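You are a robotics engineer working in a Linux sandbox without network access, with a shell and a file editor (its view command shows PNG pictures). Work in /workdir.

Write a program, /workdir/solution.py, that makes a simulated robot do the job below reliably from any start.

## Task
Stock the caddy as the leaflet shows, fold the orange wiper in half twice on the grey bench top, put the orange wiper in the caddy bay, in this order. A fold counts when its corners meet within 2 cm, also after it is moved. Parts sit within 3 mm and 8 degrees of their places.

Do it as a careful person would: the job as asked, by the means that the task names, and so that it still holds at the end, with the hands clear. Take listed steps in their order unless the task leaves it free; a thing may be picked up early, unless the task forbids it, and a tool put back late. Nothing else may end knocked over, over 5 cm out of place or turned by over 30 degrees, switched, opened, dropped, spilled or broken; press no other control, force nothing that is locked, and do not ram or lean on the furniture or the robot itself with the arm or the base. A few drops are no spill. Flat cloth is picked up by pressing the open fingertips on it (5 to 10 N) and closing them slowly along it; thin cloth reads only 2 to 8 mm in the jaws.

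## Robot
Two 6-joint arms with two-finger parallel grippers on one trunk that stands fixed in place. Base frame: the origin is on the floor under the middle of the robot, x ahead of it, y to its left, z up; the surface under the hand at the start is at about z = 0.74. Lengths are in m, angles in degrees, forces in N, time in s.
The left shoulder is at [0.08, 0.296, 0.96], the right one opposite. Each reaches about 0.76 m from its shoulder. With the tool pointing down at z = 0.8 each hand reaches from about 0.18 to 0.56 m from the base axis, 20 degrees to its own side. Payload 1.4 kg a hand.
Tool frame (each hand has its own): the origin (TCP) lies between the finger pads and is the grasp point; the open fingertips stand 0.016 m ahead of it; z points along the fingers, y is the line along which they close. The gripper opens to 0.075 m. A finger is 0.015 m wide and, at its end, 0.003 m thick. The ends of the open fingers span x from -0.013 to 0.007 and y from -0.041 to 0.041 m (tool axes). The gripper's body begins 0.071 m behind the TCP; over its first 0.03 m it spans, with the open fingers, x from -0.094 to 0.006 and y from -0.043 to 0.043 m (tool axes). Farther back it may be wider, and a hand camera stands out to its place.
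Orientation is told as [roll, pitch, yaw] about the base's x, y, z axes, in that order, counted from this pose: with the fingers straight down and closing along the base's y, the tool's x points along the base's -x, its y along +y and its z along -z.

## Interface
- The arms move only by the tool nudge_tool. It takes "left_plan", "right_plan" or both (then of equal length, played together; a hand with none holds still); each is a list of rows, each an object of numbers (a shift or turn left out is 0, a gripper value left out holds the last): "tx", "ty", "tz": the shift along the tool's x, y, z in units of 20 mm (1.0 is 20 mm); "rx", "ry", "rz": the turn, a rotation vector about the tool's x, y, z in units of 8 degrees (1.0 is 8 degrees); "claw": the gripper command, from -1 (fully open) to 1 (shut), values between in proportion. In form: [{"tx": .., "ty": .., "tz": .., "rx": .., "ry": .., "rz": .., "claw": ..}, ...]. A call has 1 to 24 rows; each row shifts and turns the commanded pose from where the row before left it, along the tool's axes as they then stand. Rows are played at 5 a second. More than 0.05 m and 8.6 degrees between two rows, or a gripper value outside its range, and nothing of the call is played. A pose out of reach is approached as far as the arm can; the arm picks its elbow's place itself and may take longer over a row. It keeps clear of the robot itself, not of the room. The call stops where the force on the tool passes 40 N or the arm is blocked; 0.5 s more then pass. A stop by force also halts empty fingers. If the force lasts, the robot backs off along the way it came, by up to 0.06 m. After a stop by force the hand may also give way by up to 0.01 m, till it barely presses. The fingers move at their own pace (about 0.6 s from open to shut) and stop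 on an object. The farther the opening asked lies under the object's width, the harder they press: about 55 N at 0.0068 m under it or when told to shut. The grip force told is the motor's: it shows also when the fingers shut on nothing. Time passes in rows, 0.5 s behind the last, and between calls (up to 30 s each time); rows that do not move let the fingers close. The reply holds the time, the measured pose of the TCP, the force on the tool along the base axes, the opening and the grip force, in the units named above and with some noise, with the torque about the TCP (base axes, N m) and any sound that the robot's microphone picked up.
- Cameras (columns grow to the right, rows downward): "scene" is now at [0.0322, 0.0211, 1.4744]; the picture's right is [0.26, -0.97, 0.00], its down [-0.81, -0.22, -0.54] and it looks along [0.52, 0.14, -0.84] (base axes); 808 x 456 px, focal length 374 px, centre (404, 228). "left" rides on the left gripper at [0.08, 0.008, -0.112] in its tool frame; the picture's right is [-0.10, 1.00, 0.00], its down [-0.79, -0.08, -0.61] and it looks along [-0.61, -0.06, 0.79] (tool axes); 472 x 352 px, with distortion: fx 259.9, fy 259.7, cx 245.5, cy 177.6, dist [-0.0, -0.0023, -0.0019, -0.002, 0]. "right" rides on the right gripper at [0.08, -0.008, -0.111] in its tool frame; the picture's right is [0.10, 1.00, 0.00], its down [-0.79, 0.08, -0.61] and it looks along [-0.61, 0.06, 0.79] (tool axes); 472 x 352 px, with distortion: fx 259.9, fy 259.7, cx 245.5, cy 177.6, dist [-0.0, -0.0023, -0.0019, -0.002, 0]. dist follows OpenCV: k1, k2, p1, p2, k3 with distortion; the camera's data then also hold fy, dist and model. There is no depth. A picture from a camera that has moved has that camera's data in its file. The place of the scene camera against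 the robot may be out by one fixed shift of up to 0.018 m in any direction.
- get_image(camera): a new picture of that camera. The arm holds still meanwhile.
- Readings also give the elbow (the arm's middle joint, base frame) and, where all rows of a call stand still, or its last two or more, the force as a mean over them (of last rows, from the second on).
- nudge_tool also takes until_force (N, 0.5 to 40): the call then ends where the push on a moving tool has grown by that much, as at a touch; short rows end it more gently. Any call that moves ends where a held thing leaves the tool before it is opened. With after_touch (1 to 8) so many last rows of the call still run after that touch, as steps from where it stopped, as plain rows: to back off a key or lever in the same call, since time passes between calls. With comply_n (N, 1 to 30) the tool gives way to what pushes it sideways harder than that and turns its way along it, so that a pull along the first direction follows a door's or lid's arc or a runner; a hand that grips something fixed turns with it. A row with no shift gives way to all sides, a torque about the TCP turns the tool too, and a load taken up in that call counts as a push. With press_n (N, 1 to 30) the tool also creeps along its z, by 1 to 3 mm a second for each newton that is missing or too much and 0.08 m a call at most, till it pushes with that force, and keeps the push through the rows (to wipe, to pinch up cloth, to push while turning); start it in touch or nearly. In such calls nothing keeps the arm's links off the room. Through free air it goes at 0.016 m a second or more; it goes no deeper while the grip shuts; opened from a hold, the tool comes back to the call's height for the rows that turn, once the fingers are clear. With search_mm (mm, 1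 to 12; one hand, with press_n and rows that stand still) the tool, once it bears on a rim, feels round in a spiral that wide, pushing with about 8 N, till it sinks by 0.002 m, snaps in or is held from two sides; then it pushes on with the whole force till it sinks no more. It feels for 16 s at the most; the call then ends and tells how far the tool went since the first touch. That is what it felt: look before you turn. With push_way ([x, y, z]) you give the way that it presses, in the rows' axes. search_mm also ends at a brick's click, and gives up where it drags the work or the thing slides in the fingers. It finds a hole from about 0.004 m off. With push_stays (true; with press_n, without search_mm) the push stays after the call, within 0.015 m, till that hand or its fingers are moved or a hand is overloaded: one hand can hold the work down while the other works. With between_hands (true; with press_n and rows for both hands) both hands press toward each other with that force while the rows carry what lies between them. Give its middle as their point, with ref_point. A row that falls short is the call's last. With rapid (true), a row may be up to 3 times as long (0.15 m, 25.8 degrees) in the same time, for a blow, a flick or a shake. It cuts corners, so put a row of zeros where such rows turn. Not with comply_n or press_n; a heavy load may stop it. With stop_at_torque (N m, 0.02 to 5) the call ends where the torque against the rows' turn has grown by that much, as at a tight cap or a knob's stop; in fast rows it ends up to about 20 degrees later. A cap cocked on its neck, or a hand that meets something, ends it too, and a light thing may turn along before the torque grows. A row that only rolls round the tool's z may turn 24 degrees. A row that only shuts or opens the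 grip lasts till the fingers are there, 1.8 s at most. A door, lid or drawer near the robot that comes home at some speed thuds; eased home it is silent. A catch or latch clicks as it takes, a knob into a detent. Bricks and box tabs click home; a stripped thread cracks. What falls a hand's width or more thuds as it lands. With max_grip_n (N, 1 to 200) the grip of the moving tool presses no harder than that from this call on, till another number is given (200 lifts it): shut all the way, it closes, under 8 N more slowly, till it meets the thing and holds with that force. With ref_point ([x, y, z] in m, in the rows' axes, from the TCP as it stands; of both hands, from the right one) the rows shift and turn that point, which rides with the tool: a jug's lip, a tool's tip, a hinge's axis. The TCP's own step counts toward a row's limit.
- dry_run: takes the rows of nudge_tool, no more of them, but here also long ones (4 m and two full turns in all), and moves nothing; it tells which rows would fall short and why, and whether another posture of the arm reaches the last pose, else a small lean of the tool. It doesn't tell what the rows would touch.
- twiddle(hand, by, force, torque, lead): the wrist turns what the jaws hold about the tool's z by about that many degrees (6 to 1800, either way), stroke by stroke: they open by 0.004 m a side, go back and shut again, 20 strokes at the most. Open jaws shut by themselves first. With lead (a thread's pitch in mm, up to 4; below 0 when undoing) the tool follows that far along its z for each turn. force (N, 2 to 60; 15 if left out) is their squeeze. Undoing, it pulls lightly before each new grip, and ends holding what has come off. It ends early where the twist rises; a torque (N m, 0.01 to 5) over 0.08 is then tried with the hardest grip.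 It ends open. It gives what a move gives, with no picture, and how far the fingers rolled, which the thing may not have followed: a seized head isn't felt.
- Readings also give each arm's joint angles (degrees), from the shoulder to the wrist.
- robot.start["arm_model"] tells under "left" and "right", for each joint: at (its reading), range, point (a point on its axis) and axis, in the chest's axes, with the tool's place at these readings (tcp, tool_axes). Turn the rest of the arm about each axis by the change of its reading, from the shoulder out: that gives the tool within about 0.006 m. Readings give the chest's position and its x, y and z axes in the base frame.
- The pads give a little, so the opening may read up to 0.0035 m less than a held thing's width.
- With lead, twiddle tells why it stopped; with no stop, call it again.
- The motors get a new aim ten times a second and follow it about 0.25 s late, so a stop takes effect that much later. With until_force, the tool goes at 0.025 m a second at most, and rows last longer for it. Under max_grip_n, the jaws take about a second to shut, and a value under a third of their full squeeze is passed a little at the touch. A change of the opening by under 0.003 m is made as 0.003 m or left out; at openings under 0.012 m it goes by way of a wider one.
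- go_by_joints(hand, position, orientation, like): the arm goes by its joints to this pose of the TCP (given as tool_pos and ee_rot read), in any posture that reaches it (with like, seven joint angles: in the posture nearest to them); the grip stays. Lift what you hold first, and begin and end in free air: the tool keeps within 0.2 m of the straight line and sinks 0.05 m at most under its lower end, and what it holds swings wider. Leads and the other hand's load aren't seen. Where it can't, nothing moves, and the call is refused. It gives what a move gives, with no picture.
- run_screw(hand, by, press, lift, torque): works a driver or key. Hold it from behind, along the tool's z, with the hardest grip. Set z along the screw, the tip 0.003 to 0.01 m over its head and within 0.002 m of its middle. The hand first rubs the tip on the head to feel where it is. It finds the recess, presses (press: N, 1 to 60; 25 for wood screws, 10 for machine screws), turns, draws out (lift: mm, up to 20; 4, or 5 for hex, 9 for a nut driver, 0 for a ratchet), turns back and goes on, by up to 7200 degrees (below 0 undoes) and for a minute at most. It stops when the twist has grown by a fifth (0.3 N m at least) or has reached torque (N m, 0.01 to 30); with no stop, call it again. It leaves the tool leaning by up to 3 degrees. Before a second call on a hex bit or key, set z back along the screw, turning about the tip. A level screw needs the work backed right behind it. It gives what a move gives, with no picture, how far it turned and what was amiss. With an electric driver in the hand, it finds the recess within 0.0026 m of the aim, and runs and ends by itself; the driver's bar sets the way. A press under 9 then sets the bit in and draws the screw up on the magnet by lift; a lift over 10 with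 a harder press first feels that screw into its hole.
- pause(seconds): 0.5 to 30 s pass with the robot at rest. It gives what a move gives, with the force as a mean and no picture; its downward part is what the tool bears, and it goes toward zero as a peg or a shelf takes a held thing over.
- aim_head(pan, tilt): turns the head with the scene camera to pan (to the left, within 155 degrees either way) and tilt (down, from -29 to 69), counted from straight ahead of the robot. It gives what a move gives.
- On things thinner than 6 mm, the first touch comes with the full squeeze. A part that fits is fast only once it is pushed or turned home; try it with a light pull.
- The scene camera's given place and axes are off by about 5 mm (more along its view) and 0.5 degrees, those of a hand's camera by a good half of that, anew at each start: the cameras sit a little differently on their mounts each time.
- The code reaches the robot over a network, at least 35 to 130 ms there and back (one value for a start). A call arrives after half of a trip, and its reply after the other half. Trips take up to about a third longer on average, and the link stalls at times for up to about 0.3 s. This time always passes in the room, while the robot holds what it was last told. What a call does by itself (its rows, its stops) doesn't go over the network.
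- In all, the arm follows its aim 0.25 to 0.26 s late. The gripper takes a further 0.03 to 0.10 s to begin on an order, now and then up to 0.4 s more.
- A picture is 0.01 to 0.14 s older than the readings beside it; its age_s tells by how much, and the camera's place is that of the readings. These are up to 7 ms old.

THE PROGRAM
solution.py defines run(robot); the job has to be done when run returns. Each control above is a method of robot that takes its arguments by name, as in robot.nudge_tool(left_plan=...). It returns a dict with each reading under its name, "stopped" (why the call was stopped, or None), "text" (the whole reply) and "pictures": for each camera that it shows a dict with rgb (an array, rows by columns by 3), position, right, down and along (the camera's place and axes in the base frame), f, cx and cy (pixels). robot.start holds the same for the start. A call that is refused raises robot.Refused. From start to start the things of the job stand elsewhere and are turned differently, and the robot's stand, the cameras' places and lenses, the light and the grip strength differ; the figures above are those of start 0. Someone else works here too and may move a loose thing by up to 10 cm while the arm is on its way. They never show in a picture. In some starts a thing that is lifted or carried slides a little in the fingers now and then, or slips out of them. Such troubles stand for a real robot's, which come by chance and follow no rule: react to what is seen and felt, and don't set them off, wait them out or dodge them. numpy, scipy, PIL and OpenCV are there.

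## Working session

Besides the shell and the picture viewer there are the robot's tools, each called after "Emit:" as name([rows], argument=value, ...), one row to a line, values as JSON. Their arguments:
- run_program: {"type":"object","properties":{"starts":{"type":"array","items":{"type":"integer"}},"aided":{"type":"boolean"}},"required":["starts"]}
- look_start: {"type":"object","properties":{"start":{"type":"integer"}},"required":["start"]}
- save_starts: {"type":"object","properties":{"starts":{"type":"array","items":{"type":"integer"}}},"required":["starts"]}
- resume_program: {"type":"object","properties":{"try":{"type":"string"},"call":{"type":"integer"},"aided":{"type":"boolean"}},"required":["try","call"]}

Start 0 reads:
time: 0.0
left_tool_pos: [0.3145, 0.2411, 0.9617]
left_ee_rot: [0.5, -0.4, 0.0]
left_contact_force: [0.0, 0.2, -0.1]
left_ft_torque: [-0.02, 0.04, -0.01]
left_opening: 0.075
left_grip_force: 0.1
left_joint angles: [11.4, 6.9, 0.0, 101.4, 71.4, 90.6, 11.4]
left_elbow: [0.1111, 0.29, 1.2219]
right_tool_pos: [0.273, -0.0099, 0.9618]
right_ee_rot: [0.1, -0.2, 0.1]
right_contact_force: [-0.5, 0.4, -0.6]
right_ft_torque: [-0.01, -0.02, 0.02]
right_opening: 0.075
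right_grip_force: 0.0
right_joint angles: [48.5, 25.7, 0.0, 77.0, 77.0, 90.1, 48.4]
right_elbow: [0.1492, -0.1989, 1.1981]
chest position: [-0.0, 0.0, 0.96]
chest axes: [[1.0, -0.0002, 0.0], [0.0002, 1.0, 0.0], [0.0, 0.0, 1.0]]
head pan, tilt: [15.1, 57.5]
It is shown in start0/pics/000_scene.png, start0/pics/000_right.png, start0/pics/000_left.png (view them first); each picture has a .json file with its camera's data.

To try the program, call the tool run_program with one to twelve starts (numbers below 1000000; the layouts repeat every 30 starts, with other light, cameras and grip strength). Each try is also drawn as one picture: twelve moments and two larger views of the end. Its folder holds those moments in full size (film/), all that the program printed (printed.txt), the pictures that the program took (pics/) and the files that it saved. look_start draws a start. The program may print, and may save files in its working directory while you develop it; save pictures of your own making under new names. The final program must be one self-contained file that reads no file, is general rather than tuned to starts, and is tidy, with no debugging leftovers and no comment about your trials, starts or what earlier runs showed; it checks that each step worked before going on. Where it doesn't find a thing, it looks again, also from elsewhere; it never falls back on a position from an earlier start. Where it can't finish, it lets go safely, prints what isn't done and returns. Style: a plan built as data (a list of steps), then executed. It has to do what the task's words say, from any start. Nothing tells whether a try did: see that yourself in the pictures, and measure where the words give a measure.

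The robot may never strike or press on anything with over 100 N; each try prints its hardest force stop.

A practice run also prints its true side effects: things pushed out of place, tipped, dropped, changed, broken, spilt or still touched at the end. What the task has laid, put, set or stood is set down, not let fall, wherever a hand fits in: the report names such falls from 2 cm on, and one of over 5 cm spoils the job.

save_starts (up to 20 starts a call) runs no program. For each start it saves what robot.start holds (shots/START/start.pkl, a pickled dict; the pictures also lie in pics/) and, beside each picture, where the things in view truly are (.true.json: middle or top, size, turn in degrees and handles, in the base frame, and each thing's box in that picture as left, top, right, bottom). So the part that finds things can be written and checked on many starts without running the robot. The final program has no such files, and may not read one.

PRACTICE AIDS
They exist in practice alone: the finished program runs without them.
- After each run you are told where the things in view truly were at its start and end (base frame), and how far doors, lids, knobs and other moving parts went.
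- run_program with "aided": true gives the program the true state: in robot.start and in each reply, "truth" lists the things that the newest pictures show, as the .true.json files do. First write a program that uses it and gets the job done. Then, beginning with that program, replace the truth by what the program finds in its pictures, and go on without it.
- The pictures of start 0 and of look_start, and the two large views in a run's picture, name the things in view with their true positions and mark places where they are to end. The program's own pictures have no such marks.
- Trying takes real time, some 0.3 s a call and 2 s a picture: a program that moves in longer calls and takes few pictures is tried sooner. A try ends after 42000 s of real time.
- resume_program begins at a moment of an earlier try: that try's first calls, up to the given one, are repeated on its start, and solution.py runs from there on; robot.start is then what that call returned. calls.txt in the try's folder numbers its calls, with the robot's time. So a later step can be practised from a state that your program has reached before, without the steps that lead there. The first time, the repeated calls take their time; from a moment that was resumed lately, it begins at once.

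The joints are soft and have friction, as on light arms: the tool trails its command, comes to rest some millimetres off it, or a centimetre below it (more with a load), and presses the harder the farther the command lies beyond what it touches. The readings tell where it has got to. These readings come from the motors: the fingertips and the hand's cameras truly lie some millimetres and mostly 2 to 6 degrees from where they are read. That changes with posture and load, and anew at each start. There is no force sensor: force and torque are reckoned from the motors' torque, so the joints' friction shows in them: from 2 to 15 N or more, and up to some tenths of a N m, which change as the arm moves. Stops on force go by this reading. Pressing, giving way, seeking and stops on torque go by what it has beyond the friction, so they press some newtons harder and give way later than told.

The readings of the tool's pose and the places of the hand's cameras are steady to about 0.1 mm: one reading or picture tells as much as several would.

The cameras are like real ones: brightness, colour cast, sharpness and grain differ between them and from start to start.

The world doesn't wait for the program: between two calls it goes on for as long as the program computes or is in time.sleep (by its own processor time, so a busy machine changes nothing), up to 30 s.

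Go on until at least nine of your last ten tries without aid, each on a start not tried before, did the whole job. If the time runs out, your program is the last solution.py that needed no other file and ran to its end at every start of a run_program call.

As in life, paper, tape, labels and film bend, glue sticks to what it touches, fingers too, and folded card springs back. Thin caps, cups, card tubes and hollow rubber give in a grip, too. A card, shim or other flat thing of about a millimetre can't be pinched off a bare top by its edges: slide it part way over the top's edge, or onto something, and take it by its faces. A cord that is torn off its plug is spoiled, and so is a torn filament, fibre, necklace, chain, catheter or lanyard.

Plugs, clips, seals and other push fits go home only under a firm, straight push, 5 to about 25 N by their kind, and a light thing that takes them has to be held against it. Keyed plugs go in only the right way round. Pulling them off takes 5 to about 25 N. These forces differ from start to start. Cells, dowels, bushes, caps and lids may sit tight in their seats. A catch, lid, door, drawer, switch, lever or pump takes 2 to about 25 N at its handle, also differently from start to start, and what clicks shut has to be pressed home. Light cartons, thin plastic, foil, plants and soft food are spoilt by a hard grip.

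```bash
cd /workdir; ls -laR . | head -50; cat start0/pics/*.json; nproc; free -g; python3 -c "import cv2, scipy, numpy; print(cv2.__version__, scipy.__version__, numpy.__version__)"
```

```text
.:
total 16
drwxr-xr-x  4 agent agent 4096 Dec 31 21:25 .
drwxr-xr-x 22 root  root  4096 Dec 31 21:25 ..
drwxr-xr-x  2 agent agent 4096 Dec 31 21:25 pics
drwxr-xr-x  3 agent agent 4096 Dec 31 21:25 start0

./pics:
total 8
drwxr-xr-x 2 agent agent 4096 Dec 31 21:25 .
drwxr-xr-x 4 agent agent 4096 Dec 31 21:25 ..

./start0:
total 12
drwxr-xr-x 3 agent agent 4096 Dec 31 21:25 .
drwxr-xr-x 4 agent agent 4096 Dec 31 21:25 ..
drwxr-xr-x 2 agent agent 4096 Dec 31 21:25 pics

./start0/pics:
total 1044
drwxr-xr-x 2 agent agent   4096 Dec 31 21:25 .
drwxr-xr-x 3 agent agent   4096 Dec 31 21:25 ..
-rw-r--r-- 1 agent agent    271 Jan  1  1970 000_left.json
-rw-r--r-- 1 agent agent 220053 Jan  1  1970 000_left.png
-rw-r--r-- 1 agent agent    276 Jan  1  1970 000_right.json
-rw-r--r-- 1 agent agent 244534 Jan  1  1970 000_right.png
-rw-r--r-- 1 agent agent    196 Jan  1  1970 000_scene.json
-rw-r--r-- 1 agent agent 579630 Jan  1  1970 000_scene.png
{"position": [0.2334, 0.2484, 1.072], "right": [0.0993, 0.995, 0.008], "down": [0.7825, -0.083, 0.6172], "along": [0.6147, -0.055, -0.7868], "f": 259.9, "cx": 245.5, "cy": 177.6, "fy": 259.7, "dist": [-0.0, -0.0023, -0.0019, -0.002, 0], "model": "radial", "age_s": 0.084}{"position": [0.1926, -0.0173, 1.0739], "right": [-0.0981, 0.9952, -0.0003], "down": [0.7842, 0.0776, 0.6156], "along": [0.6127, 0.0602, -0.7881], "f": 259.9, "cx": 245.5, "cy": 177.6, "fy": 259.7, "dist": [-0.0, -0.0023, -0.0019, -0.002, 0], "model": "radial", "age_s": 0.09}{"position": [0.0322, 0.0211, 1.4744], "right": [0.2603, -0.9655, 0.0], "down": [-0.8142, -0.2195, -0.5375],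 "along": [0.519, 0.1399, -0.8432], "f": 373.7, "cx": 404.0, "cy": 228.0, "age_s": 0.09}2
               total        used        free      shared  buff/cache   available
Mem:               3           0           3           0           0           3
Swap:              0           0           0
4.12.0 1.16.1 2.3.5
```

View /workdir/start0/pics/000_scene.png

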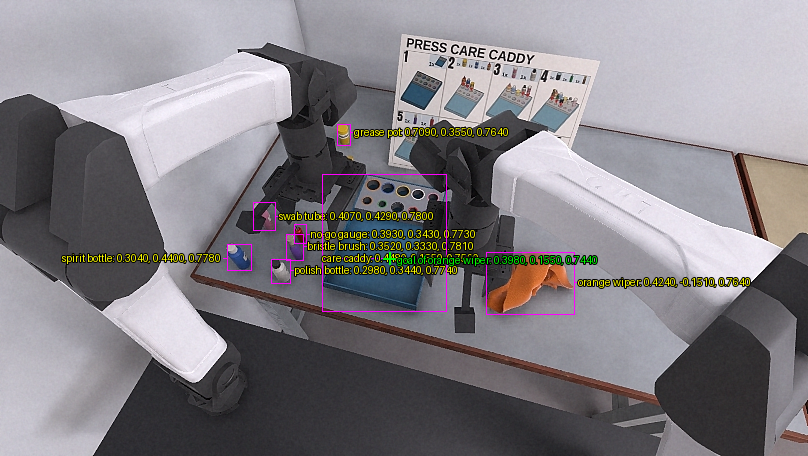

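View /workdir/start0/pics/000_right.png

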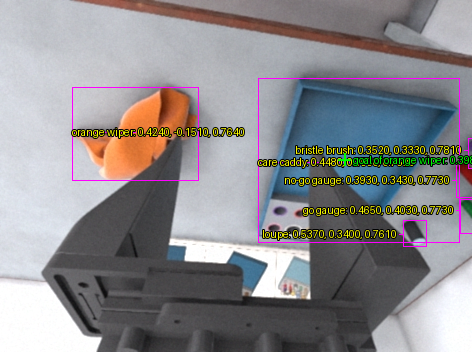

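View /workdir/start0/pics/000_left.png

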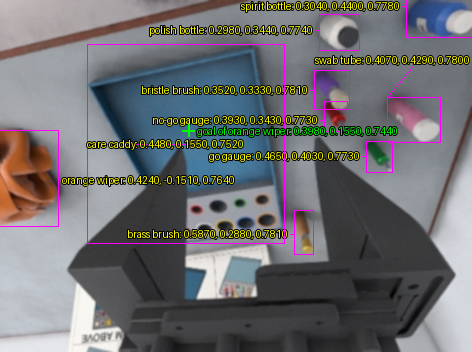

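Emit:
save_starts(starts=[0,1,2,3,4,5,6,7,8,9,10,11,12,13,14,15,16,17,18,19])

```text
shots/0: start.pkl, pics/000_scene.true.json, pics/000_right.true.json, pics/000_left.true.json
shots/1: start.pkl, pics/000_scene.true.json, pics/000_right.true.json, pics/000_left.true.json
shots/2: start.pkl, pics/000_scene.true.json, pics/000_right.true.json, pics/000_left.true.json
shots/3: start.pkl, pics/000_scene.true.json, pics/000_right.true.json, pics/000_left.true.json
shots/4: start.pkl, pics/000_scene.true.json, pics/000_right.true.json, pics/000_left.true.json
shots/5: start.pkl, pics/000_scene.true.json, pics/000_right.true.json, pics/000_left.true.json
shots/6: start.pkl, pics/000_scene.true.json, pics/000_right.true.json, pics/000_left.true.json
shots/7: start.pkl, pics/000_scene.true.json, pics/000_right.true.json, pics/000_left.true.json
shots/8: start.pkl, pics/000_scene.true.json, pics/000_right.true.json, pics/000_left.true.json
shots/9: start.pkl, pics/000_scene.true.json, pics/000_right.true.json, pics/000_left.true.json
shots/10: start.pkl, pics/000_scene.true.json, pics/000_right.true.json, pics/000_left.true.json
shots/11: start.pkl, pics/000_scene.true.json, pics/000_right.true.json, pics/000_left.true.json
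shots/12: start.pkl, pics/000_scene.true.json, pics/000_right.true.json, pics/000_left.true.json
shots/13: start.pkl, pics/000_scene.true.json, pics/000_right.true.json, pics/000_left.true.json
shots/14: start.pkl, pics/000_scene.true.json, pics/000_right.true.json, pics/000_left.true.json
shots/15: start.pkl, pics/000_scene.true.json, pics/000_right.true.json, pics/000_left.true.json
shots/16: start.pkl, pics/000_scene.true.json, pics/000_right.true.json, pics/000_left.true.json
shots/17: start.pkl, pics/000_scene.true.json, pics/000_right.true.json, pics/000_left.true.json
shots/18: start.pkl, pics/000_scene.true.json, pics/000_right.true.json, pics/000_left.true.json
shots/19: start.pkl, pics/000_scene.true.json, pics/000_right.true.json, pics/000_left.true.json
```

Emit:
look_start(start=1)

```text
time: 0.0
left_tool_pos: [0.3171, 0.2331, 0.9618]
left_ee_rot: [-0.4, 0.1, -0.2]
left_contact_force: [-1.2, 0.8, 1.7]
left_ft_torque: [-0.01, 0.0, -0.04]
left_opening: 0.0751
left_grip_force: 0.1
left_joint angles: [12.3, 8.0, 0.0, 100.2, 71.8, 89.6, 12.2]
left_elbow: [0.1158, 0.2881, 1.221]
right_tool_pos: [0.2731, -0.0068, 0.9612]
right_ee_rot: [-0.2, -0.3, 0.2]
right_contact_force: [-0.6, -0.5, 0.0]
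right_ft_torque: [-0.01, 0.01, -0.01]
right_opening: 0.0751
right_grip_force: 0.1
right_joint angles: [48.9, 26.5, 0.0, 76.1, 77.4, 90.4, 48.7]
right_elbow: [0.1499, -0.1958, 1.196]
chest position: [0.0001, 0.0, 0.9601]
chest axes: [[1.0, -0.0002, 0.0], [0.0002, 1.0, 0.0], [0.0, 0.0, 1.0]]
head pan, tilt: [24.8, 66.6]
pictures: runs/002_start1/pics/000_scene.png, runs/002_start1/pics/000_right.png, runs/002_start1/pics/000_left.png
```

```bash
cd /workdir; ls shots/0 shots/0/pics; for c in scene left right; do cat shots/0/pics/000_$c.true.json; echo; done; python3 -c "
import pickle
d=pickle.load(open('shots/0/start.pkl','rb'))
for k,v in d.items():
    if k=='pictures':
        for c,p in v.items(): print(c,{a:(b if a!='rgb' else b.shape) for a,b in p.items()})
    else: print(k,':',v)
"
```

```text
shots/0:
pics
start.pkl

shots/0/pics:
000_left.json
000_left.png
000_left.true.json
000_right.json
000_right.png
000_right.true.json
000_scene.json
000_scene.png
000_scene.true.json
{"time_s": 0.0, "things": [{"name": "spirit bottle", "centre": [0.304, 0.44, 0.778], "size": [0.028, 0.028, 0.075], "yaw": 89.0, "tilt": 0, "foot_top_z": [0.74, 0.815], "box": [227, 244, 251, 270]}, {"name": "grease pot", "centre": [0.709, 0.355, 0.764], "size": [0.029, 0.029, 0.049], "yaw": -65.0, "tilt": 0, "foot_top_z": [0.74, 0.789], "box": [337, 124, 350, 145]}, {"name": "polish bottle", "centre": [0.298, 0.344, 0.774], "size": [0.026, 0.026, 0.069], "yaw": 88.0, "tilt": 0, "foot_top_z": [0.74, 0.809], "box": [271, 259, 290, 283]}, {"name": "swab tube", "centre": [0.407, 0.429, 0.78], "size": [0.023, 0.023, 0.08], "yaw": 78.0, "tilt": 0, "foot_top_z": [0.74, 0.82], "box": [253, 202, 275, 230]}, {"name": "brass brush", "centre": [0.587, 0.288, 0.781], "size": [0.02, 0.02, 0.082], "yaw": -69.0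, "tilt": 0, "foot_top_z": [0.74, 0.822]}, {"name": "go gauge", "centre": [0.465, 0.403, 0.773], "size": [0.016, 0.016, 0.065], "yaw": -94.0, "tilt": 0, "foot_top_z": [0.74, 0.805]}, {"name": "loupe", "centre": [0.537, 0.34, 0.761], "size": [0.024, 0.024, 0.042], "yaw": -34.0, "tilt": 0, "foot_top_z": [0.74, 0.782]}, {"name": "no-go gauge", "centre": [0.393, 0.343, 0.773], "size": [0.016, 0.016, 0.065], "yaw": -64.0, "tilt": 0, "foot_top_z": [0.74, 0.805], "box": [294, 224, 306, 243]}, {"name": "bristle brush", "centre": [0.352, 0.333, 0.781], "size": [0.02, 0.02, 0.082], "yaw": -68.0, "tilt": 0, "foot_top_z": [0.74, 0.822], "box": [286, 234, 303, 260]}, {"name": "orange wiper", "centre": [0.424, -0.151, 0.764], "corners": [[0.476, -0.223, 0.751], [0.371, -0.069, 0.741], [0.333, -0.107, 0.75], [0.429, -0.251, 0.747]], "top_z": 0.809, "own_corners": [[0.425, -0.152, 0.741], [0.429, -0.251, 0.747], [0.478, -0.137, 0.753], [0.371, -0.069, 0.741]], "lies_open": 0.18, "box": [486, 252, 574, 314]}, {"name": "grey bench top", "top": [0.598, -0.06, 0.74], "size": [1.18, 0.68], "yaw": -90.0}, {"name": "caddy bay", "top": [0.398, 0.155, 0.744], "size": [0.192, 0.192], "yaw": -90.0}, {"name": "care caddy", "centre": [0.448, 0.155, 0.752], "size": [0.2, 0.3, 0.024], "yaw": -90.0, "tilt": 0, "foot_top_z": [0.74, 0.764], "box": [322, 174, 446, 311]}]}
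{"time_s": 0.0, "things": [{"name": "spirit bottle", "centre": [0.304, 0.44, 0.778], "size": [0.028, 0.028, 0.075], "yaw": 89.0, "tilt": 0, "foot_top_z": [0.74, 0.815], "box": [406, -2, 476, 37]}, {"name": "grease pot", "centre": [0.709, 0.355, 0.764], "size": [0.029, 0.029, 0.049], "yaw": -65.0, "tilt": 0, "foot_top_z": [0.74, 0.789]}, {"name": "polish bottle", "centre": [0.298, 0.344, 0.774], "size": [0.026, 0.026, 0.069], "yaw": 88.0, "tilt": 0, "foot_top_z": [0.74, 0.809], "box": [319, 14, 359, 50]}, {"name": "swab tube", "centre": [0.407, 0.429, 0.78], "size": [0.023, 0.023, 0.08], "yaw": 78.0, "tilt": 0, "foot_top_z": [0.74, 0.82], "box": [387, 97, 440, 142]}, {"name": "brass brush", "centre": [0.587, 0.288, 0.781], "size": [0.02, 0.02, 0.082], "yaw": -69.0, "tilt": 0, "foot_top_z": [0.74, 0.822], "box": [294, 210, 313, 254]}, {"name": "go gauge", "centre": [0.465, 0.403, 0.773], "size": [0.016, 0.016, 0.065], "yaw": -94.0, "tilt": 0, "foot_top_z": [0.74, 0.805], "box": [366, 141, 392, 172]}, {"name": "loupe", "centre": [0.537, 0.34, 0.761], "size": [0.024, 0.024, 0.042], "yaw": -34.0, "tilt": 0, "foot_top_z": [0.74, 0.782]}, {"name": "no-go gauge", "centre": [0.393, 0.343, 0.773], "size": [0.016, 0.016, 0.065], "yaw": -64.0, "tilt": 0, "foot_top_z": [0.74, 0.805], "box": [324, 101, 347, 131]}, {"name": "bristle brush", "centre": [0.352, 0.333, 0.781], "size": [0.02, 0.02, 0.082], "yaw": -68.0, "tilt": 0, "foot_top_z": [0.74, 0.822], "box": [314, 70, 349, 109]}, {"name": "orange wiper", "centre": [0.424, -0.151, 0.764], "corners": [[0.476, -0.223, 0.751], [0.371, -0.069, 0.741], [0.333, -0.107, 0.75], [0.429, -0.251, 0.747]], "top_z": 0.809, "own_corners": [[0.425, -0.152, 0.741], [0.429, -0.251, 0.747], [0.478, -0.137, 0.753], [0.371, -0.069, 0.741]], "lies_open":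 0.18, "box": [-2, 130, 58, 226]}, {"name": "grey bench top", "top": [0.598, -0.06, 0.74], "size": [1.18, 0.68], "yaw": -90.0}, {"name": "caddy bay", "top": [0.398, 0.155, 0.744], "size": [0.192, 0.192], "yaw": -90.0}, {"name": "care caddy", "centre": [0.448, 0.155, 0.752], "size": [0.2, 0.3, 0.024], "yaw": -90.0, "tilt": 0, "foot_top_z": [0.74, 0.764], "box": [87, 44, 284, 243]}]}
{"time_s": 0.0, "things": [{"name": "spirit bottle", "centre": [0.304, 0.44, 0.778], "size": [0.028, 0.028, 0.075], "yaw": 89.0, "tilt": 0, "foot_top_z": [0.74, 0.815]}, {"name": "grease pot", "centre": [0.709, 0.355, 0.764], "size": [0.029, 0.029, 0.049], "yaw": -65.0, "tilt": 0, "foot_top_z": [0.74, 0.789]}, {"name": "polish bottle", "centre": [0.298, 0.344, 0.774], "size": [0.026, 0.026, 0.069], "yaw": 88.0, "tilt": 0, "foot_top_z": [0.74, 0.809]}, {"name": "swab tube", "centre": [0.407, 0.429, 0.78], "size": [0.023, 0.023, 0.08], "yaw": 78.0, "tilt": 0, "foot_top_z": [0.74, 0.82]}, {"name": "brass brush", "centre": [0.587, 0.288, 0.781], "size": [0.02, 0.02, 0.082], "yaw": -69.0, "tilt": 0, "foot_top_z": [0.74, 0.822]}, {"name": "go gauge", "centre": [0.465, 0.403, 0.773], "size": [0.016, 0.016, 0.065], "yaw": -94.0, "tilt": 0, "foot_top_z": [0.74, 0.805], "box": [460, 199, 489, 233]}, {"name": "loupe", "centre": [0.537, 0.34, 0.761], "size": [0.024, 0.024, 0.042], "yaw": -34.0, "tilt": 0, "foot_top_z": [0.74, 0.782], "box": [403, 220, 426, 246]}, {"name": "no-go gauge", "centre": [0.393, 0.343, 0.773], "size": [0.016, 0.016, 0.065], "yaw": -64.0, "tilt": 0, "foot_top_z": [0.74, 0.805], "box": [456, 162, 490, 197]}, {"name": "bristle brush", "centre": [0.352, 0.333, 0.781], "size": [0.02, 0.02, 0.082], "yaw": -68.0, "tilt": 0, "foot_top_z": [0.74, 0.822], "box": [468, 138, 490, 168]}, {"name":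 "orange wiper", "centre": [0.424, -0.151, 0.764], "corners": [[0.476, -0.223, 0.751], [0.371, -0.069, 0.741], [0.333, -0.107, 0.75], [0.429, -0.251, 0.747]], "top_z": 0.809, "own_corners": [[0.425, -0.152, 0.741], [0.429, -0.251, 0.747], [0.478, -0.137, 0.753], [0.371, -0.069, 0.741]], "lies_open": 0.18, "box": [72, 87, 198, 180]}, {"name": "grey bench top", "top": [0.598, -0.06, 0.74], "size": [1.18, 0.68], "yaw": -90.0}, {"name": "caddy bay", "top": [0.398, 0.155, 0.744], "size": [0.192, 0.192], "yaw": -90.0}, {"name": "care caddy", "centre": [0.448, 0.155, 0.752], "size": [0.2, 0.3, 0.024], "yaw": -90.0, "tilt": 0, "foot_top_z": [0.74, 0.764], "box": [258, 78, 459, 242]}]}
stopped : None
text : time: 0.0
left_tool_pos: [0.3145, 0.2411, 0.9617]
left_ee_rot: [0.5, -0.4, 0.0]
left_contact_force: [0.0, 0.2, -0.1]
left_ft_torque: [-0.02, 0.04, -0.01]
left_opening: 0.075
left_grip_force: 0.1
left_joint angles: [11.4, 6.9, 0.0, 101.4, 71.4, 90.6, 11.4]
left_elbow: [0.1111, 0.29, 1.2219]
right_tool_pos: [0.273, -0.0099, 0.9618]
right_ee_rot: [0.1, -0.2, 0.1]
right_contact_force: [-0.5, 0.4, -0.6]
right_ft_torque: [-0.01, -0.02, 0.02]
right_opening: 0.075
right_grip_force: 0.0
right_joint angles: [48.5, 25.7, 0.0, 77.0, 77.0, 90.1, 48.4]
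right_elbow: [0.1492, -0.1989, 1.1981]
chest position: [-0.0, 0.0, 0.96]
chest axes: [[1.0, -0.0002, 0.0], [0.0002, 1.0, 0.0], [0.0, 0.0, 1.0]]
head pan, tilt: [15.1, 57.5]
time : 0.0
left_tool_pos : [0.3145, 0.2411, 0.9617]
left_ee_rot : [0.5, -0.4, 0.0]
left_contact_force : [0.0, 0.2, -0.1]
left_ft_torque : [-0.02, 0.04, -0.01]
left_opening : 0.075
left_grip_force : 0.1
left_joint angles : [11.4, 6.9, 0.0, 101.4, 71.4, 90.6, 11.4]
left_elbow : [0.1111, 0.29, 1.2219]
right_tool_pos : [0.273, -0.0099, 0.9618]
right_ee_rot : [0.1, -0.2, 0.1]
right_contact_force : [-0.5, 0.4, -0.6]
right_ft_torque : [-0.01, -0.02, 0.02]
right_opening : 0.075
right_grip_force : 0.0
right_joint angles : [48.5, 25.7, 0.0, 77.0, 77.0, 90.1, 48.4]
right_elbow : [0.1492, -0.1989, 1.1981]
chest position : [-0.0, 0.0, 0.96]
chest axes : [[1.0, -0.0002, 0.0], [0.0002, 1.0, 0.0], [0.0, 0.0, 1.0]]
head pan, tilt : [15.1, 57.5]
scene {'position': array([0.0322, 0.0211, 1.4744]), 'right': array([ 0.2603, -0.9655,  0.    ]), 'down': array([-0.8142, -0.2195, -0.5375]), 'along': array([ 0.519 ,  0.1399, -0.8432]), 'f': 373.7, 'cx': 404.0, 'cy': 228.0, 'age_s': 0.09, 'rgb': (456, 808, 3)}
right {'position': array([ 0.1926, -0.0173,  1.0739]), 'right': array([-9.810e-02,  9.952e-01, -3.000e-04]), 'down': array([0.7842, 0.0776, 0.6156]), 'along': array([ 0.6127,  0.0602, -0.7881]), 'f': 259.9, 'cx': 245.5, 'cy': 177.6, 'fy': 259.7, 'dist': array([-0.    , -0.0023, -0.0019, -0.002 ,  0.    ]), 'model': 'radial', 'age_s': 0.09, 'rgb': (352, 472, 3)}
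left {'position': array([0.2334, 0.2484, 1.072 ]), 'right': array([0.0993, 0.995 , 0.008 ]), 'down': array([ 0.7825, -0.083 ,  0.6172]), 'along': array([ 0.6147, -0.055 , -0.7868]), 'f': 259.9, 'cx': 245.5, 'cy': 177.6, 'fy': 259.7, 'dist': array([-0.    , -0.0023, -0.0019, -0.002 ,  0.    ]), 'model': 'radial', 'age_s': 0.084, 'rgb': (352, 472, 3)}
arm_model : {'left': {'at': [11.43, 6.87, 0.0, 101.41, 71.43, 90.56, 11.4], 'range': [[-148.0, 173.0], [-88.0, 118.0], [0.0, 0.0], [2.0, 175.0], [-88.0, 88.0], [2.0, 178.0], [-118.0, 118.0]], 'point': [[0.06, 0.3, -0.0409], [0.0796, 0.296, 0.0], [0.0796, 0.296, 0.0], [0.1106, 0.2898, 0.2621], [0.357, 0.2399, 0.2422], [0.3961, 0.232, 0.1684], [0.3577, 0.2402, 0.1329]], 'axis': [[0.0, 0.0, -1.0], [0.1982, 0.9802, 0.0], [0.0, 0.0, 0.0], [0.1982, 0.9802, 0.0], [0.1982, 0.9802, 0.0], [0.9802, -0.1982, 0.0051], [-0.0069, -0.0085, 0.9999]], 'slides': [False, False, False, False, False, False, False], 'tcp': [0.3146, 0.2413, 0.0016], 'tool_axes': [[-1.0, 0.0005, -0.0069], [0.0004, 1.0, 0.0085], [0.0069, 0.0085, -0.9999]]}, 'right': {'at': [48.55, 25.7, 0.0, 77.03, 77.04, 90.12, 48.43], 'range': [[-148.0, 173.0], [-88.0, 118.0], [0.0, 0.0], [2.0, 175.0], [-88.0, 88.0], [2.0, 178.0], [-118.0, 118.0]], 'point': [[0.06, -0.3, -0.0409], [0.0732, -0.285, 0.0], [0.0732, -0.285, 0.0], [0.149, -0.1992, 0.2379], [0.316, -0.0102, 0.2424], [0.3423, 0.0196, 0.1686], [0.3163, -0.0099, 0.1331]], 'axis': [[0.0, 0.0, 1.0], [-0.7495, 0.662, 0.0], [0.0, 0.0, 0.0], [-0.7495, 0.662, 0.0], [-0.7495, 0.662, 0.0], [-0.662, -0.7495, -0.0039], [0.0041, 0.0015, -1.0]], 'slides': [False, False, False, False, False, False, False], 'tcp': [0.2729, -0.0098, 0.0019], 'tool_axes': [[-1.0, -0.002, -0.0042], [-0.002, 1.0, 0.0015], [0.0041, 0.0015, -1.0]]}}
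```

View /workdir/runs/002_start1/pics/000_scene.png

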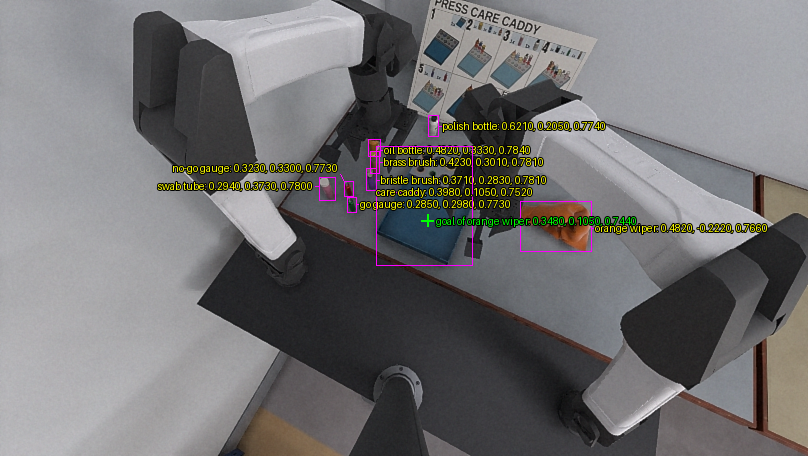

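Emit:
save_starts(starts=[20,21,22,23,24,25,26,27,28,29])

```text
shots/20: start.pkl, pics/000_scene.true.json, pics/000_right.true.json, pics/000_left.true.json
shots/21: start.pkl, pics/000_scene.true.json, pics/000_right.true.json, pics/000_left.true.json
shots/22: start.pkl, pics/000_scene.true.json, pics/000_right.true.json, pics/000_left.true.json
shots/23: start.pkl, pics/000_scene.true.json, pics/000_right.true.json, pics/000_left.true.json
shots/24: start.pkl, pics/000_scene.true.json, pics/000_right.true.json, pics/000_left.true.json
shots/25: start.pkl, pics/000_scene.true.json, pics/000_right.true.json, pics/000_left.true.json
shots/26: start.pkl, pics/000_scene.true.json, pics/000_right.true.json, pics/000_left.true.json
shots/27: start.pkl, pics/000_scene.true.json, pics/000_right.true.json, pics/000_left.true.json
shots/28: start.pkl, pics/000_scene.true.json, pics/000_right.true.json, pics/000_left.true.json
shots/29: start.pkl, pics/000_scene.true.json, pics/000_right.true.json, pics/000_left.true.json
```

```bash
cd /workdir; python3 -c "
import json
for s in range(30):
    d={}
    for c in ['scene','left','right']:
        for t in json.load(open(f'shots/{s}/pics/000_{c}.true.json'))['things']:
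            d[t['name']]=t
    print('---',s)
    for n,t in d.items():
        if n=='orange wiper': print('  ',n,t['centre'],t['top_z'],t['lies_open'],t['own_corners'])
        elif 'top' in t: print('  ',n,t['top'],t['size'],t['yaw'])
        elif n=='care caddy': print('  ',n,t['centre'],t['size'],t['yaw'])
    print('   ','; '.join(f\"{n} {t['centre'][:2]}\" for n,t in d.items() if 'centre' in t and n not in('orange wiper','care caddy')))
"
```

```text
--- 0
   orange wiper [0.424, -0.151, 0.764] 0.809 0.18 [[0.425, -0.152, 0.741], [0.429, -0.251, 0.747], [0.478, -0.137, 0.753], [0.371, -0.069, 0.741]]
   grey bench top [0.598, -0.06, 0.74] [1.18, 0.68] -90.0
   caddy bay [0.398, 0.155, 0.744] [0.192, 0.192] -90.0
   care caddy [0.448, 0.155, 0.752] [0.2, 0.3, 0.024] -90.0
    spirit bottle [0.304, 0.44]; grease pot [0.709, 0.355]; polish bottle [0.298, 0.344]; swab tube [0.407, 0.429]; brass brush [0.587, 0.288]; go gauge [0.465, 0.403]; loupe [0.537, 0.34]; no-go gauge [0.393, 0.343]; bristle brush [0.352, 0.333]
--- 1
   orange wiper [0.482, -0.222, 0.766] 0.812 0.19 [[0.471, -0.211, 0.741], [0.436, -0.305, 0.741], [0.522, -0.212, 0.741], [0.487, -0.108, 0.741]]
   grey bench top [0.548, -0.11, 0.74] [1.18, 0.68] -90.0
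   caddy bay [0.348, 0.105, 0.744] [0.192, 0.192] -90.0
   care caddy [0.398, 0.105, 0.752] [0.2, 0.3, 0.024] -90.0
    oil bottle [0.482, 0.333]; grease pot [0.513, 0.272]; polish bottle [0.621, 0.205]; swab tube [0.294, 0.373]; brass brush [0.423, 0.301]; go gauge [0.285, 0.298]; loupe [0.555, 0.34]; no-go gauge [0.323, 0.33]; bristle brush [0.371, 0.283]
--- 2
   orange wiper [0.546, -0.233, 0.764] 0.808 0.25 [[0.55, -0.258, 0.741], [0.528, -0.312, 0.744], [0.571, -0.208, 0.751], [0.534, -0.111, 0.741]]
   grey bench top [0.598, -0.16, 0.74] [1.18, 0.68] -90.0
   caddy bay [0.398, 0.055, 0.744] [0.192, 0.192] -90.0
   care caddy [0.448, 0.055, 0.752] [0.2, 0.3, 0.024] -90.0
    oil bottle [0.673, 0.097]; spirit bottle [0.434, 0.396]; grease pot [0.646, 0.214]; polish bottle [0.497, 0.35]; swab tube [0.575, 0.346]; brass brush [0.493, 0.302]; go gauge [0.363, 0.246]; loupe [0.504, 0.241]; no-go gauge [0.283, 0.22]; bristle brush [0.436, 0.254]
--- 3
   orange wiper [0.599, -0.229, 0.763] 0.808 0.22 [[0.594, -0.241, 0.742], [0.592, -0.314, 0.741], [0.639, -0.219, 0.741], [0.57, -0.114, 0.741]]
   grey bench top [0.648, -0.11, 0.74] [1.18, 0.68] -90.0
   caddy bay [0.448, 0.105, 0.744] [0.192, 0.192] -90.0
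   care caddy [0.498, 0.105, 0.752] [0.2, 0.3, 0.024] -90.0
    oil bottle [0.387, 0.395]; spirit bottle [0.698, 0.391]; grease pot [0.318, 0.297]; polish bottle [0.565, 0.319]; swab tube [0.467, 0.314]; brass brush [0.62, 0.351]; go gauge [0.36, 0.285]; loupe [0.678, 0.327]; no-go gauge [0.41, 0.291]; bristle brush [0.571, 0.239]
--- 4
   orange wiper [0.481, -0.258, 0.769] 0.816 0.18 [[0.482, -0.264, 0.741], [0.432, -0.335, 0.745], [0.512, -0.3, 0.741], [0.541, -0.16, 0.742]]
   grey bench top [0.598, -0.11, 0.74] [1.18, 0.68] -90.0
   caddy bay [0.398, 0.105, 0.744] [0.192, 0.192] -90.0
   care caddy [0.448, 0.105, 0.752] [0.2, 0.3, 0.024] -90.0
    oil bottle [0.644, 0.328]; spirit bottle [0.38, 0.391]; grease pot [0.551, 0.257]; polish bottle [0.31, 0.408]; swab tube [0.603, 0.235]; brass brush [0.478, 0.303]; go gauge [0.411, 0.321]; loupe [0.293, 0.254]; no-go gauge [0.303, 0.348]; bristle brush [0.462, 0.245]
--- 5
   orange wiper [0.541, -0.046, 0.763] 0.811 0.24 [[0.544, -0.053, 0.743], [0.485, -0.125, 0.741], [0.559, -0.022, 0.741], [0.564, 0.069, 0.741]]
   caddy bay [0.398, 0.205, 0.744] [0.192, 0.192] -90.0
   care caddy [0.448, 0.205, 0.752] [0.2, 0.3, 0.024] -90.0
    oil bottle [0.484, 0.358]; spirit bottle [0.522, 0.534]; grease pot [0.558, 0.401]; polish bottle [0.389, 0.493]; swab tube [0.729, 0.411]; brass brush [0.505, 0.45]; go gauge [0.408, 0.442]; loupe [0.614, 0.388]; no-go gauge [0.298, 0.451]; bristle brush [0.367, 0.337]
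--- 6
   orange wiper [0.6, -0.101, 0.763] 0.805 0.25 [[0.59, -0.102, 0.742], [0.541, -0.19, 0.746], [0.63, -0.075, 0.759], [0.63, 0.018, 0.744]]
   caddy bay [0.448, 0.155, 0.744] [0.192, 0.192] -90.0
   care caddy [0.498, 0.155, 0.752] [0.2, 0.3, 0.024] -90.0
    oil bottle [0.556, 0.306]; spirit bottle [0.795, 0.426]; grease pot [0.399, 0.462]; polish bottle [0.328, 0.315]; swab tube [0.443, 0.383]; brass brush [0.502, 0.376]; go gauge [0.495, 0.333]; loupe [0.649, 0.418]; no-go gauge [0.351, 0.364]; bristle brush [0.405, 0.322]
--- 7
   orange wiper [0.448, -0.138, 0.76] 0.801 0.23 [[0.449, -0.149, 0.741], [0.394, -0.229, 0.745], [0.455, -0.099, 0.774], [0.455, -0.026, 0.741]]
   grey bench top [0.598, -0.01, 0.74] [1.18, 0.68] -90.0
   caddy bay [0.398, 0.205, 0.744] [0.192, 0.192] -90.0
   care caddy [0.448, 0.205, 0.752] [0.2, 0.3, 0.024] -90.0
    oil bottle [0.527, 0.409]; spirit bottle [0.327, 0.471]; grease pot [0.615, 0.465]; polish bottle [0.488, 0.348]; swab tube [0.668, 0.354]; brass brush [0.418, 0.415]; go gauge [0.352, 0.348]; loupe [0.531, 0.511]; no-go gauge [0.378, 0.454]; bristle brush [0.398, 0.359]
--- 8
   orange wiper [0.565, -0.143, 0.763] 0.805 0.24 [[0.572, -0.166, 0.741], [0.528, -0.234, 0.746], [0.578, -0.106, 0.741], [0.562, -0.022, 0.742]]
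   grey bench top [0.648, -0.11, 0.74] [1.18, 0.68] -90.0
   caddy bay [0.448, 0.105, 0.744] [0.192, 0.192] -90.0
   care caddy [0.498, 0.105, 0.752] [0.2, 0.3, 0.024] -90.0
    oil bottle [0.673, 0.276]; spirit bottle [0.494, 0.366]; grease pot [0.385, 0.427]; polish bottle [0.694, 0.178]; swab tube [0.685, 0.399]; brass brush [0.405, 0.283]; go gauge [0.498, 0.264]; loupe [0.555, 0.251]; no-go gauge [0.474, 0.31]; bristle brush [0.446, 0.256]
--- 9
   orange wiper [0.468, -0.257, 0.761] 0.806 0.22 [[0.459, -0.256, 0.741], [0.394, -0.328, 0.741], [0.495, -0.233, 0.742], [0.492, -0.137, 0.742]]
   grey bench top [0.598, -0.16, 0.74] [1.18, 0.68] -90.0
   caddy bay [0.398, 0.055, 0.744] [0.192, 0.192] -90.0
   care caddy [0.448, 0.055, 0.752] [0.2, 0.3, 0.024] -90.0
    oil bottle [0.505, 0.22]; spirit bottle [0.382, 0.401]; grease pot [0.639, 0.079]; polish bottle [0.56, 0.309]; swab tube [0.635, 0.394]; brass brush [0.564, 0.258]; go gauge [0.303, 0.233]; loupe [0.336, 0.288]; no-go gauge [0.379, 0.255]; bristle brush [0.423, 0.197]
--- 10
   orange wiper [0.545, -0.233, 0.762] 0.802 0.21 [[0.55, -0.249, 0.741], [0.5, -0.331, 0.749], [0.569, -0.22, 0.741], [0.552, -0.126, 0.741]]
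   grey bench top [0.648, -0.16, 0.74] [1.18, 0.68] -90.0
   caddy bay [0.448, 0.055, 0.744] [0.192, 0.192] -90.0
   care caddy [0.498, 0.055, 0.752] [0.2, 0.3, 0.024] -90.0
    oil bottle [0.657, 0.218]; spirit bottle [0.432, 0.379]; grease pot [0.621, 0.282]; polish bottle [0.462, 0.266]; brass brush [0.516, 0.292]; go gauge [0.35, 0.187]; loupe [0.541, 0.198]; no-go gauge [0.447, 0.313]; bristle brush [0.448, 0.192]
--- 11
   orange wiper [0.543, -0.238, 0.763] 0.803 0.21 [[0.542, -0.229, 0.741], [0.467, -0.296, 0.741], [0.576, -0.217, 0.768], [0.583, -0.122, 0.748]]
   grey bench top [0.598, -0.11, 0.74] [1.18, 0.68] -90.0
   caddy bay [0.398, 0.105, 0.744] [0.192, 0.192] -90.0
   care caddy [0.448, 0.105, 0.752] [0.2, 0.3, 0.024] -90.0
    oil bottle [0.585, 0.254]; spirit bottle [0.661, 0.334]; grease pot [0.514, 0.28]; polish bottle [0.418, 0.35]; swab tube [0.641, 0.167]; brass brush [0.485, 0.347]; go gauge [0.342, 0.262]; loupe [0.643, 0.281]; no-go gauge [0.29, 0.241]; bristle brush [0.402, 0.255]
--- 12
   orange wiper [0.437, -0.177, 0.758] 0.8 0.25 [[0.422, -0.177, 0.741], [0.377, -0.265, 0.742], [0.463, -0.158, 0.761], [0.42, -0.083, 0.741]]
   grey bench top [0.598, -0.11, 0.74] [1.18, 0.68] -90.0
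   caddy bay [0.398, 0.105, 0.744] [0.192, 0.192] -90.0
   care caddy [0.448, 0.105, 0.752] [0.2, 0.3, 0.024] -90.0
    oil bottle [0.588, 0.338]; spirit bottle [0.676, 0.204]; grease pot [0.281, 0.238]; polish bottle [0.355, 0.437]; swab tube [0.588, 0.258]; brass brush [0.375, 0.323]; go gauge [0.351, 0.254]; loupe [0.469, 0.303]; no-go gauge [0.329, 0.33]; bristle brush [0.522, 0.296]
--- 13
   orange wiper [0.495, -0.244, 0.762] 0.808 0.24 [[0.488, -0.232, 0.741], [0.417, -0.303, 0.741], [0.542, -0.241, 0.741], [0.557, -0.147, 0.741]]
   grey bench top [0.598, -0.11, 0.74] [1.18, 0.68] -90.0
   caddy bay [0.398, 0.105, 0.744] [0.192, 0.192] -90.0
   care caddy [0.448, 0.105, 0.752] [0.2, 0.3, 0.024] -90.0
    oil bottle [0.605, 0.26]; spirit bottle [0.642, 0.357]; grease pot [0.408, 0.311]; polish bottle [0.545, 0.246]; swab tube [0.34, 0.324]; brass brush [0.493, 0.302]; go gauge [0.334, 0.277]; loupe [0.509, 0.38]; no-go gauge [0.388, 0.384]; bristle brush [0.38, 0.234]
--- 14
   orange wiper [0.441, -0.232, 0.763] 0.814 0.2 [[0.444, -0.227, 0.741], [0.359, -0.276, 0.741], [0.481, -0.232, 0.756], [0.514, -0.147, 0.741]]
   grey bench top [0.598, -0.16, 0.74] [1.18, 0.68] -90.0
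   caddy bay [0.398, 0.055, 0.744] [0.192, 0.192] -90.0
   care caddy [0.448, 0.055, 0.752] [0.2, 0.3, 0.024] -90.0
    oil bottle [0.596, 0.351]; spirit bottle [0.562, 0.227]; grease pot [0.626, 0.226]; polish bottle [0.735, 0.292]; swab tube [0.338, 0.29]; brass brush [0.511, 0.198]; go gauge [0.406, 0.292]; loupe [0.691, 0.167]; no-go gauge [0.3, 0.25]; bristle brush [0.464, 0.234]
--- 15
   orange wiper [0.539, -0.325, 0.765] 0.818 0.19 [[0.526, -0.315, 0.741], [0.492, -0.413, 0.741], [0.579, -0.31, 0.741], [0.567, -0.213, 0.748]]
   grey bench top [0.598, -0.16, 0.74] [1.18, 0.68] -90.0
   caddy bay [0.398, 0.055, 0.744] [0.192, 0.192] -90.0
   care caddy [0.448, 0.055, 0.752] [0.2, 0.3, 0.024] -90.0
    oil bottle [0.523, 0.217]; spirit bottle [0.594, 0.31]; grease pot [0.623, 0.209]; polish bottle [0.395, 0.28]; swab tube [0.46, 0.299]; brass brush [0.523, 0.279]; go gauge [0.341, 0.217]; loupe [0.345, 0.321]; no-go gauge [0.343, 0.267]; bristle brush [0.425, 0.228]
--- 16
   orange wiper [0.573, -0.274, 0.764] 0.811 0.24 [[0.568, -0.298, 0.741], [0.55, -0.369, 0.741], [0.608, -0.236, 0.741], [0.548, -0.161, 0.741]]
   grey bench top [0.598, -0.16, 0.74] [1.18, 0.68] -90.0
   caddy bay [0.398, 0.055, 0.744] [0.192, 0.192] -90.0
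   care caddy [0.448, 0.055, 0.752] [0.2, 0.3, 0.024] -90.0
    oil bottle [0.536, 0.39]; spirit bottle [0.672, 0.191]; grease pot [0.381, 0.312]; polish bottle [0.514, 0.197]; swab tube [0.651, 0.245]; brass brush [0.498, 0.271]; go gauge [0.351, 0.256]; loupe [0.295, 0.21]; no-go gauge [0.444, 0.208]; bristle brush [0.357, 0.193]
--- 17
   orange wiper [0.513, -0.249, 0.763] 0.799 0.21 [[0.511, -0.256, 0.741], [0.451, -0.338, 0.741], [0.556, -0.25, 0.741], [0.53, -0.132, 0.747]]
   grey bench top [0.648, -0.16, 0.74] [1.18, 0.68] -90.0
   caddy bay [0.448, 0.055, 0.744] [0.192, 0.192] -90.0
   care caddy [0.498, 0.055, 0.752] [0.2, 0.3, 0.024] -90.0
    oil bottle [0.443, 0.256]; spirit bottle [0.705, 0.16]; polish bottle [0.67, 0.212]; swab tube [0.373, 0.335]; brass brush [0.573, 0.236]; go gauge [0.364, 0.195]; loupe [0.515, 0.268]; no-go gauge [0.399, 0.263]; bristle brush [0.52, 0.214]
--- 18
   orange wiper [0.491, -0.18, 0.763] 0.799 0.2 [[0.496, -0.176, 0.741], [0.475, -0.269, 0.741], [0.477, -0.152, 0.789], [0.455, -0.087, 0.741]]
   grey bench top [0.648, -0.11, 0.74] [1.18, 0.68] -90.0
   caddy bay [0.448, 0.105, 0.744] [0.192, 0.192] -90.0
   care caddy [0.498, 0.105, 0.752] [0.2, 0.3, 0.024] -90.0
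    oil bottle [0.607, 0.326]; spirit bottle [0.67, 0.306]; grease pot [0.462, 0.385]; polish bottle [0.522, 0.233]; swab tube [0.603, 0.424]; brass brush [0.595, 0.276]; go gauge [0.407, 0.253]; loupe [0.548, 0.401]; no-go gauge [0.383, 0.331]; bristle brush [0.535, 0.321]
--- 19
   orange wiper [0.497, -0.192, 0.762] 0.807 0.23 [[0.486, -0.203, 0.741], [0.475, -0.304, 0.757], [0.504, -0.182, 0.765], [0.451, -0.109, 0.741]]
   grey bench top [0.548, -0.11, 0.74] [1.18, 0.68] -90.0
   caddy bay [0.348, 0.105, 0.744] [0.192, 0.192] -90.0
   care caddy [0.398, 0.105, 0.752] [0.2, 0.3, 0.024] -90.0
    oil bottle [0.518, 0.343]; spirit bottle [0.604, 0.198]; grease pot [0.506, 0.444]; polish bottle [0.639, 0.288]; swab tube [0.385, 0.406]; brass brush [0.435, 0.34]; go gauge [0.391, 0.269]; loupe [0.304, 0.34]; no-go gauge [0.235, 0.249]; bristle brush [0.43, 0.288]
--- 20
   orange wiper [0.482, -0.106, 0.764] 0.811 0.22 [[0.491, -0.122, 0.741], [0.45, -0.193, 0.745], [0.517, -0.076, 0.741], [0.477, 0.015, 0.741]]
   grey bench top [0.598, -0.06, 0.74] [1.18, 0.68] -90.0
   caddy bay [0.398, 0.155, 0.744] [0.192, 0.192] -90.0
   care caddy [0.448, 0.155, 0.752] [0.2, 0.3, 0.024] -90.0
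    oil bottle [0.651, 0.23]; spirit bottle [0.436, 0.48]; grease pot [0.523, 0.349]; polish bottle [0.53, 0.295]; swab tube [0.451, 0.406]; brass brush [0.599, 0.359]; go gauge [0.403, 0.393]; loupe [0.379, 0.439]; no-go gauge [0.383, 0.35]; bristle brush [0.412, 0.303]
--- 21
   orange wiper [0.486, -0.219, 0.763] 0.805 0.25 [[0.482, -0.229, 0.743], [0.447, -0.305, 0.744], [0.506, -0.185, 0.741], [0.477, -0.093, 0.741]]
   grey bench top [0.598, -0.11, 0.74] [1.18, 0.68] -90.0
   caddy bay [0.398, 0.105, 0.744] [0.192, 0.192] -90.0
   care caddy [0.448, 0.105, 0.752] [0.2, 0.3, 0.024] -90.0
    oil bottle [0.648, 0.314]; spirit bottle [0.464, 0.264]; grease pot [0.283, 0.284]; swab tube [0.583, 0.237]; brass brush [0.41, 0.352]; go gauge [0.344, 0.274]; loupe [0.647, 0.256]; no-go gauge [0.348, 0.324]; bristle brush [0.389, 0.287]
--- 22
   orange wiper [0.458, -0.279, 0.765] 0.811 0.19 [[0.468, -0.284, 0.741], [0.403, -0.355, 0.741], [0.501, -0.26, 0.76], [0.473, -0.17, 0.741]]
   grey bench top [0.548, -0.16, 0.74] [1.18, 0.68] -90.0
   caddy bay [0.348, 0.055, 0.744] [0.192, 0.192] -90.0
   care caddy [0.398, 0.055, 0.752] [0.2, 0.3, 0.024] -90.0
    oil bottle [0.51, 0.236]; spirit bottle [0.483, 0.383]; grease pot [0.6, 0.145]; polish bottle [0.619, 0.246]; swab tube [0.284, 0.372]; brass brush [0.437, 0.232]; go gauge [0.317, 0.189]; loupe [0.303, 0.226]; no-go gauge [0.312, 0.273]; bristle brush [0.441, 0.19]
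--- 23
   orange wiper [0.536, -0.262, 0.762] 0.807 0.25 [[0.537, -0.28, 0.741], [0.506, -0.346, 0.741], [0.552, -0.219, 0.741], [0.522, -0.137, 0.742]]
   grey bench top [0.648, -0.16, 0.74] [1.18, 0.68] -90.0
   caddy bay [0.448, 0.055, 0.744] [0.192, 0.192] -90.0
   care caddy [0.498, 0.055, 0.752] [0.2, 0.3, 0.024] -90.0
    oil bottle [0.341, 0.199]; spirit bottle [0.627, 0.243]; grease pot [0.456, 0.299]; polish bottle [0.459, 0.362]; swab tube [0.515, 0.22]; brass brush [0.624, 0.317]; go gauge [0.388, 0.234]; loupe [0.534, 0.364]; no-go gauge [0.413, 0.32]; bristle brush [0.537, 0.265]
--- 24
   orange wiper [0.543, -0.32, 0.764] 0.808 0.21 [[0.542, -0.316, 0.741], [0.491, -0.413, 0.742], [0.57, -0.3, 0.741], [0.569, -0.209, 0.741]]
   grey bench top [0.648, -0.16, 0.74] [1.18, 0.68] -90.0
   caddy bay [0.448, 0.055, 0.744] [0.192, 0.192] -90.0
   care caddy [0.498, 0.055, 0.752] [0.2, 0.3, 0.024] -90.0
    oil bottle [0.727, 0.228]; spirit bottle [0.617, 0.36]; grease pot [0.753, 0.299]; polish bottle [0.552, 0.355]; swab tube [0.34, 0.271]; brass brush [0.413, 0.194]; go gauge [0.457, 0.256]; loupe [0.605, 0.251]; no-go gauge [0.413, 0.252]; bristle brush [0.514, 0.25]
--- 25
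   orange wiper [0.373, -0.197, 0.763] 0.811 0.23 [[0.375, -0.222, 0.741], [0.304, -0.263, 0.741], [0.411, -0.177, 0.748], [0.425, -0.092, 0.741]]
   grey bench top [0.498, -0.16, 0.74] [1.18, 0.68] -90.0
   caddy bay [0.298, 0.055, 0.744] [0.192, 0.192] -90.0
   care caddy [0.348, 0.055, 0.752] [0.2, 0.3, 0.024] -90.0
    oil bottle [0.507, 0.265]; spirit bottle [0.41, 0.229]; grease pot [0.462, 0.385]; polish bottle [0.58, 0.252]; swab tube [0.555, 0.142]; brass brush [0.453, 0.217]; go gauge [0.301, 0.254]; loupe [0.197, 0.29]; no-go gauge [0.254, 0.328]; bristle brush [0.225, 0.215]; leaflet [0.707, -0.02]
--- 26
   orange wiper [0.504, -0.201, 0.762] 0.805 0.23 [[0.5, -0.184, 0.741], [0.433, -0.261, 0.741], [0.527, -0.2, 0.741], [0.549, -0.098, 0.742]]
   grey bench top [0.548, -0.11, 0.74] [1.18, 0.68] -90.0
   caddy bay [0.348, 0.105, 0.744] [0.192, 0.192] -90.0
   care caddy [0.398, 0.105, 0.752] [0.2, 0.3, 0.024] -90.0
    oil bottle [0.48, 0.257]; spirit bottle [0.368, 0.434]; grease pot [0.608, 0.391]; polish bottle [0.231, 0.301]; swab tube [0.418, 0.316]; brass brush [0.465, 0.327]; go gauge [0.245, 0.236]; loupe [0.287, 0.336]; no-go gauge [0.387, 0.257]; bristle brush [0.332, 0.294]
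--- 27
   orange wiper [0.612, -0.244, 0.763] 0.808 0.19 [[0.61, -0.243, 0.741], [0.546, -0.319, 0.749], [0.645, -0.218, 0.751], [0.637, -0.137, 0.741]]
   grey bench top [0.648, -0.16, 0.74] [1.18, 0.68] -90.0
   caddy bay [0.448, 0.055, 0.744] [0.192, 0.192] -90.0
   care caddy [0.498, 0.055, 0.752] [0.2, 0.3, 0.024] -90.0
    oil bottle [0.686, 0.24]; spirit bottle [0.701, 0.32]; grease pot [0.584, 0.344]; polish bottle [0.569, 0.207]; swab tube [0.507, 0.223]; brass brush [0.571, 0.263]; go gauge [0.346, 0.23]; loupe [0.337, 0.334]; no-go gauge [0.399, 0.275]; bristle brush [0.402, 0.217]
--- 28
   orange wiper [0.455, -0.225, 0.764] 0.81 0.23 [[0.454, -0.25, 0.751], [0.429, -0.312, 0.745], [0.466, -0.181, 0.741], [0.439, -0.105, 0.741]]
   grey bench top [0.598, -0.16, 0.74] [1.18, 0.68] -90.0
   caddy bay [0.398, 0.055, 0.744] [0.192, 0.192] -90.0
   care caddy [0.448, 0.055, 0.752] [0.2, 0.3, 0.024] -90.0
    spirit bottle [0.584, 0.249]; grease pot [0.435, 0.338]; polish bottle [0.3, 0.362]; swab tube [0.432, 0.204]; brass brush [0.414, 0.261]; go gauge [0.297, 0.189]; loupe [0.342, 0.258]; no-go gauge [0.278, 0.264]; bristle brush [0.481, 0.223]; leaflet [0.743, 0.044]
--- 29
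   orange wiper [0.526, -0.098, 0.759] 0.801 0.3 [[0.504, -0.113, 0.744], [0.473, -0.186, 0.741], [0.555, -0.052, 0.743], [0.489, 0.02, 0.742]]
   grey bench top [0.648, -0.06, 0.74] [1.18, 0.68] -90.0
   caddy bay [0.448, 0.155, 0.744] [0.192, 0.192] -90.0
   care caddy [0.498, 0.155, 0.752] [0.2, 0.3, 0.024] -90.0
    oil bottle [0.705, 0.405]; spirit bottle [0.584, 0.396]; grease pot [0.333, 0.284]; polish bottle [0.393, 0.48]; swab tube [0.511, 0.415]; brass brush [0.531, 0.329]; go gauge [0.458, 0.354]; loupe [0.596, 0.329]; no-go gauge [0.365, 0.368]; bristle brush [0.395, 0.303]
```

```bash
cd /workdir; mkdir -p view; python3 -c "
import pickle,cv2,numpy as np
for k in range(5):
    ims=[pickle.load(open(f'shots/{s}/start.pkl','rb'))['pictures']['scene']['rgb'] for s in range(6*k,6*k+6)]
    m=np.vstack([np.hstack(ims[i:i+2]) for i in (0,2,4)])
    cv2.imwrite(f'view/m{k}.png',m[...,::-1])
"
```

```text
(no output)
```

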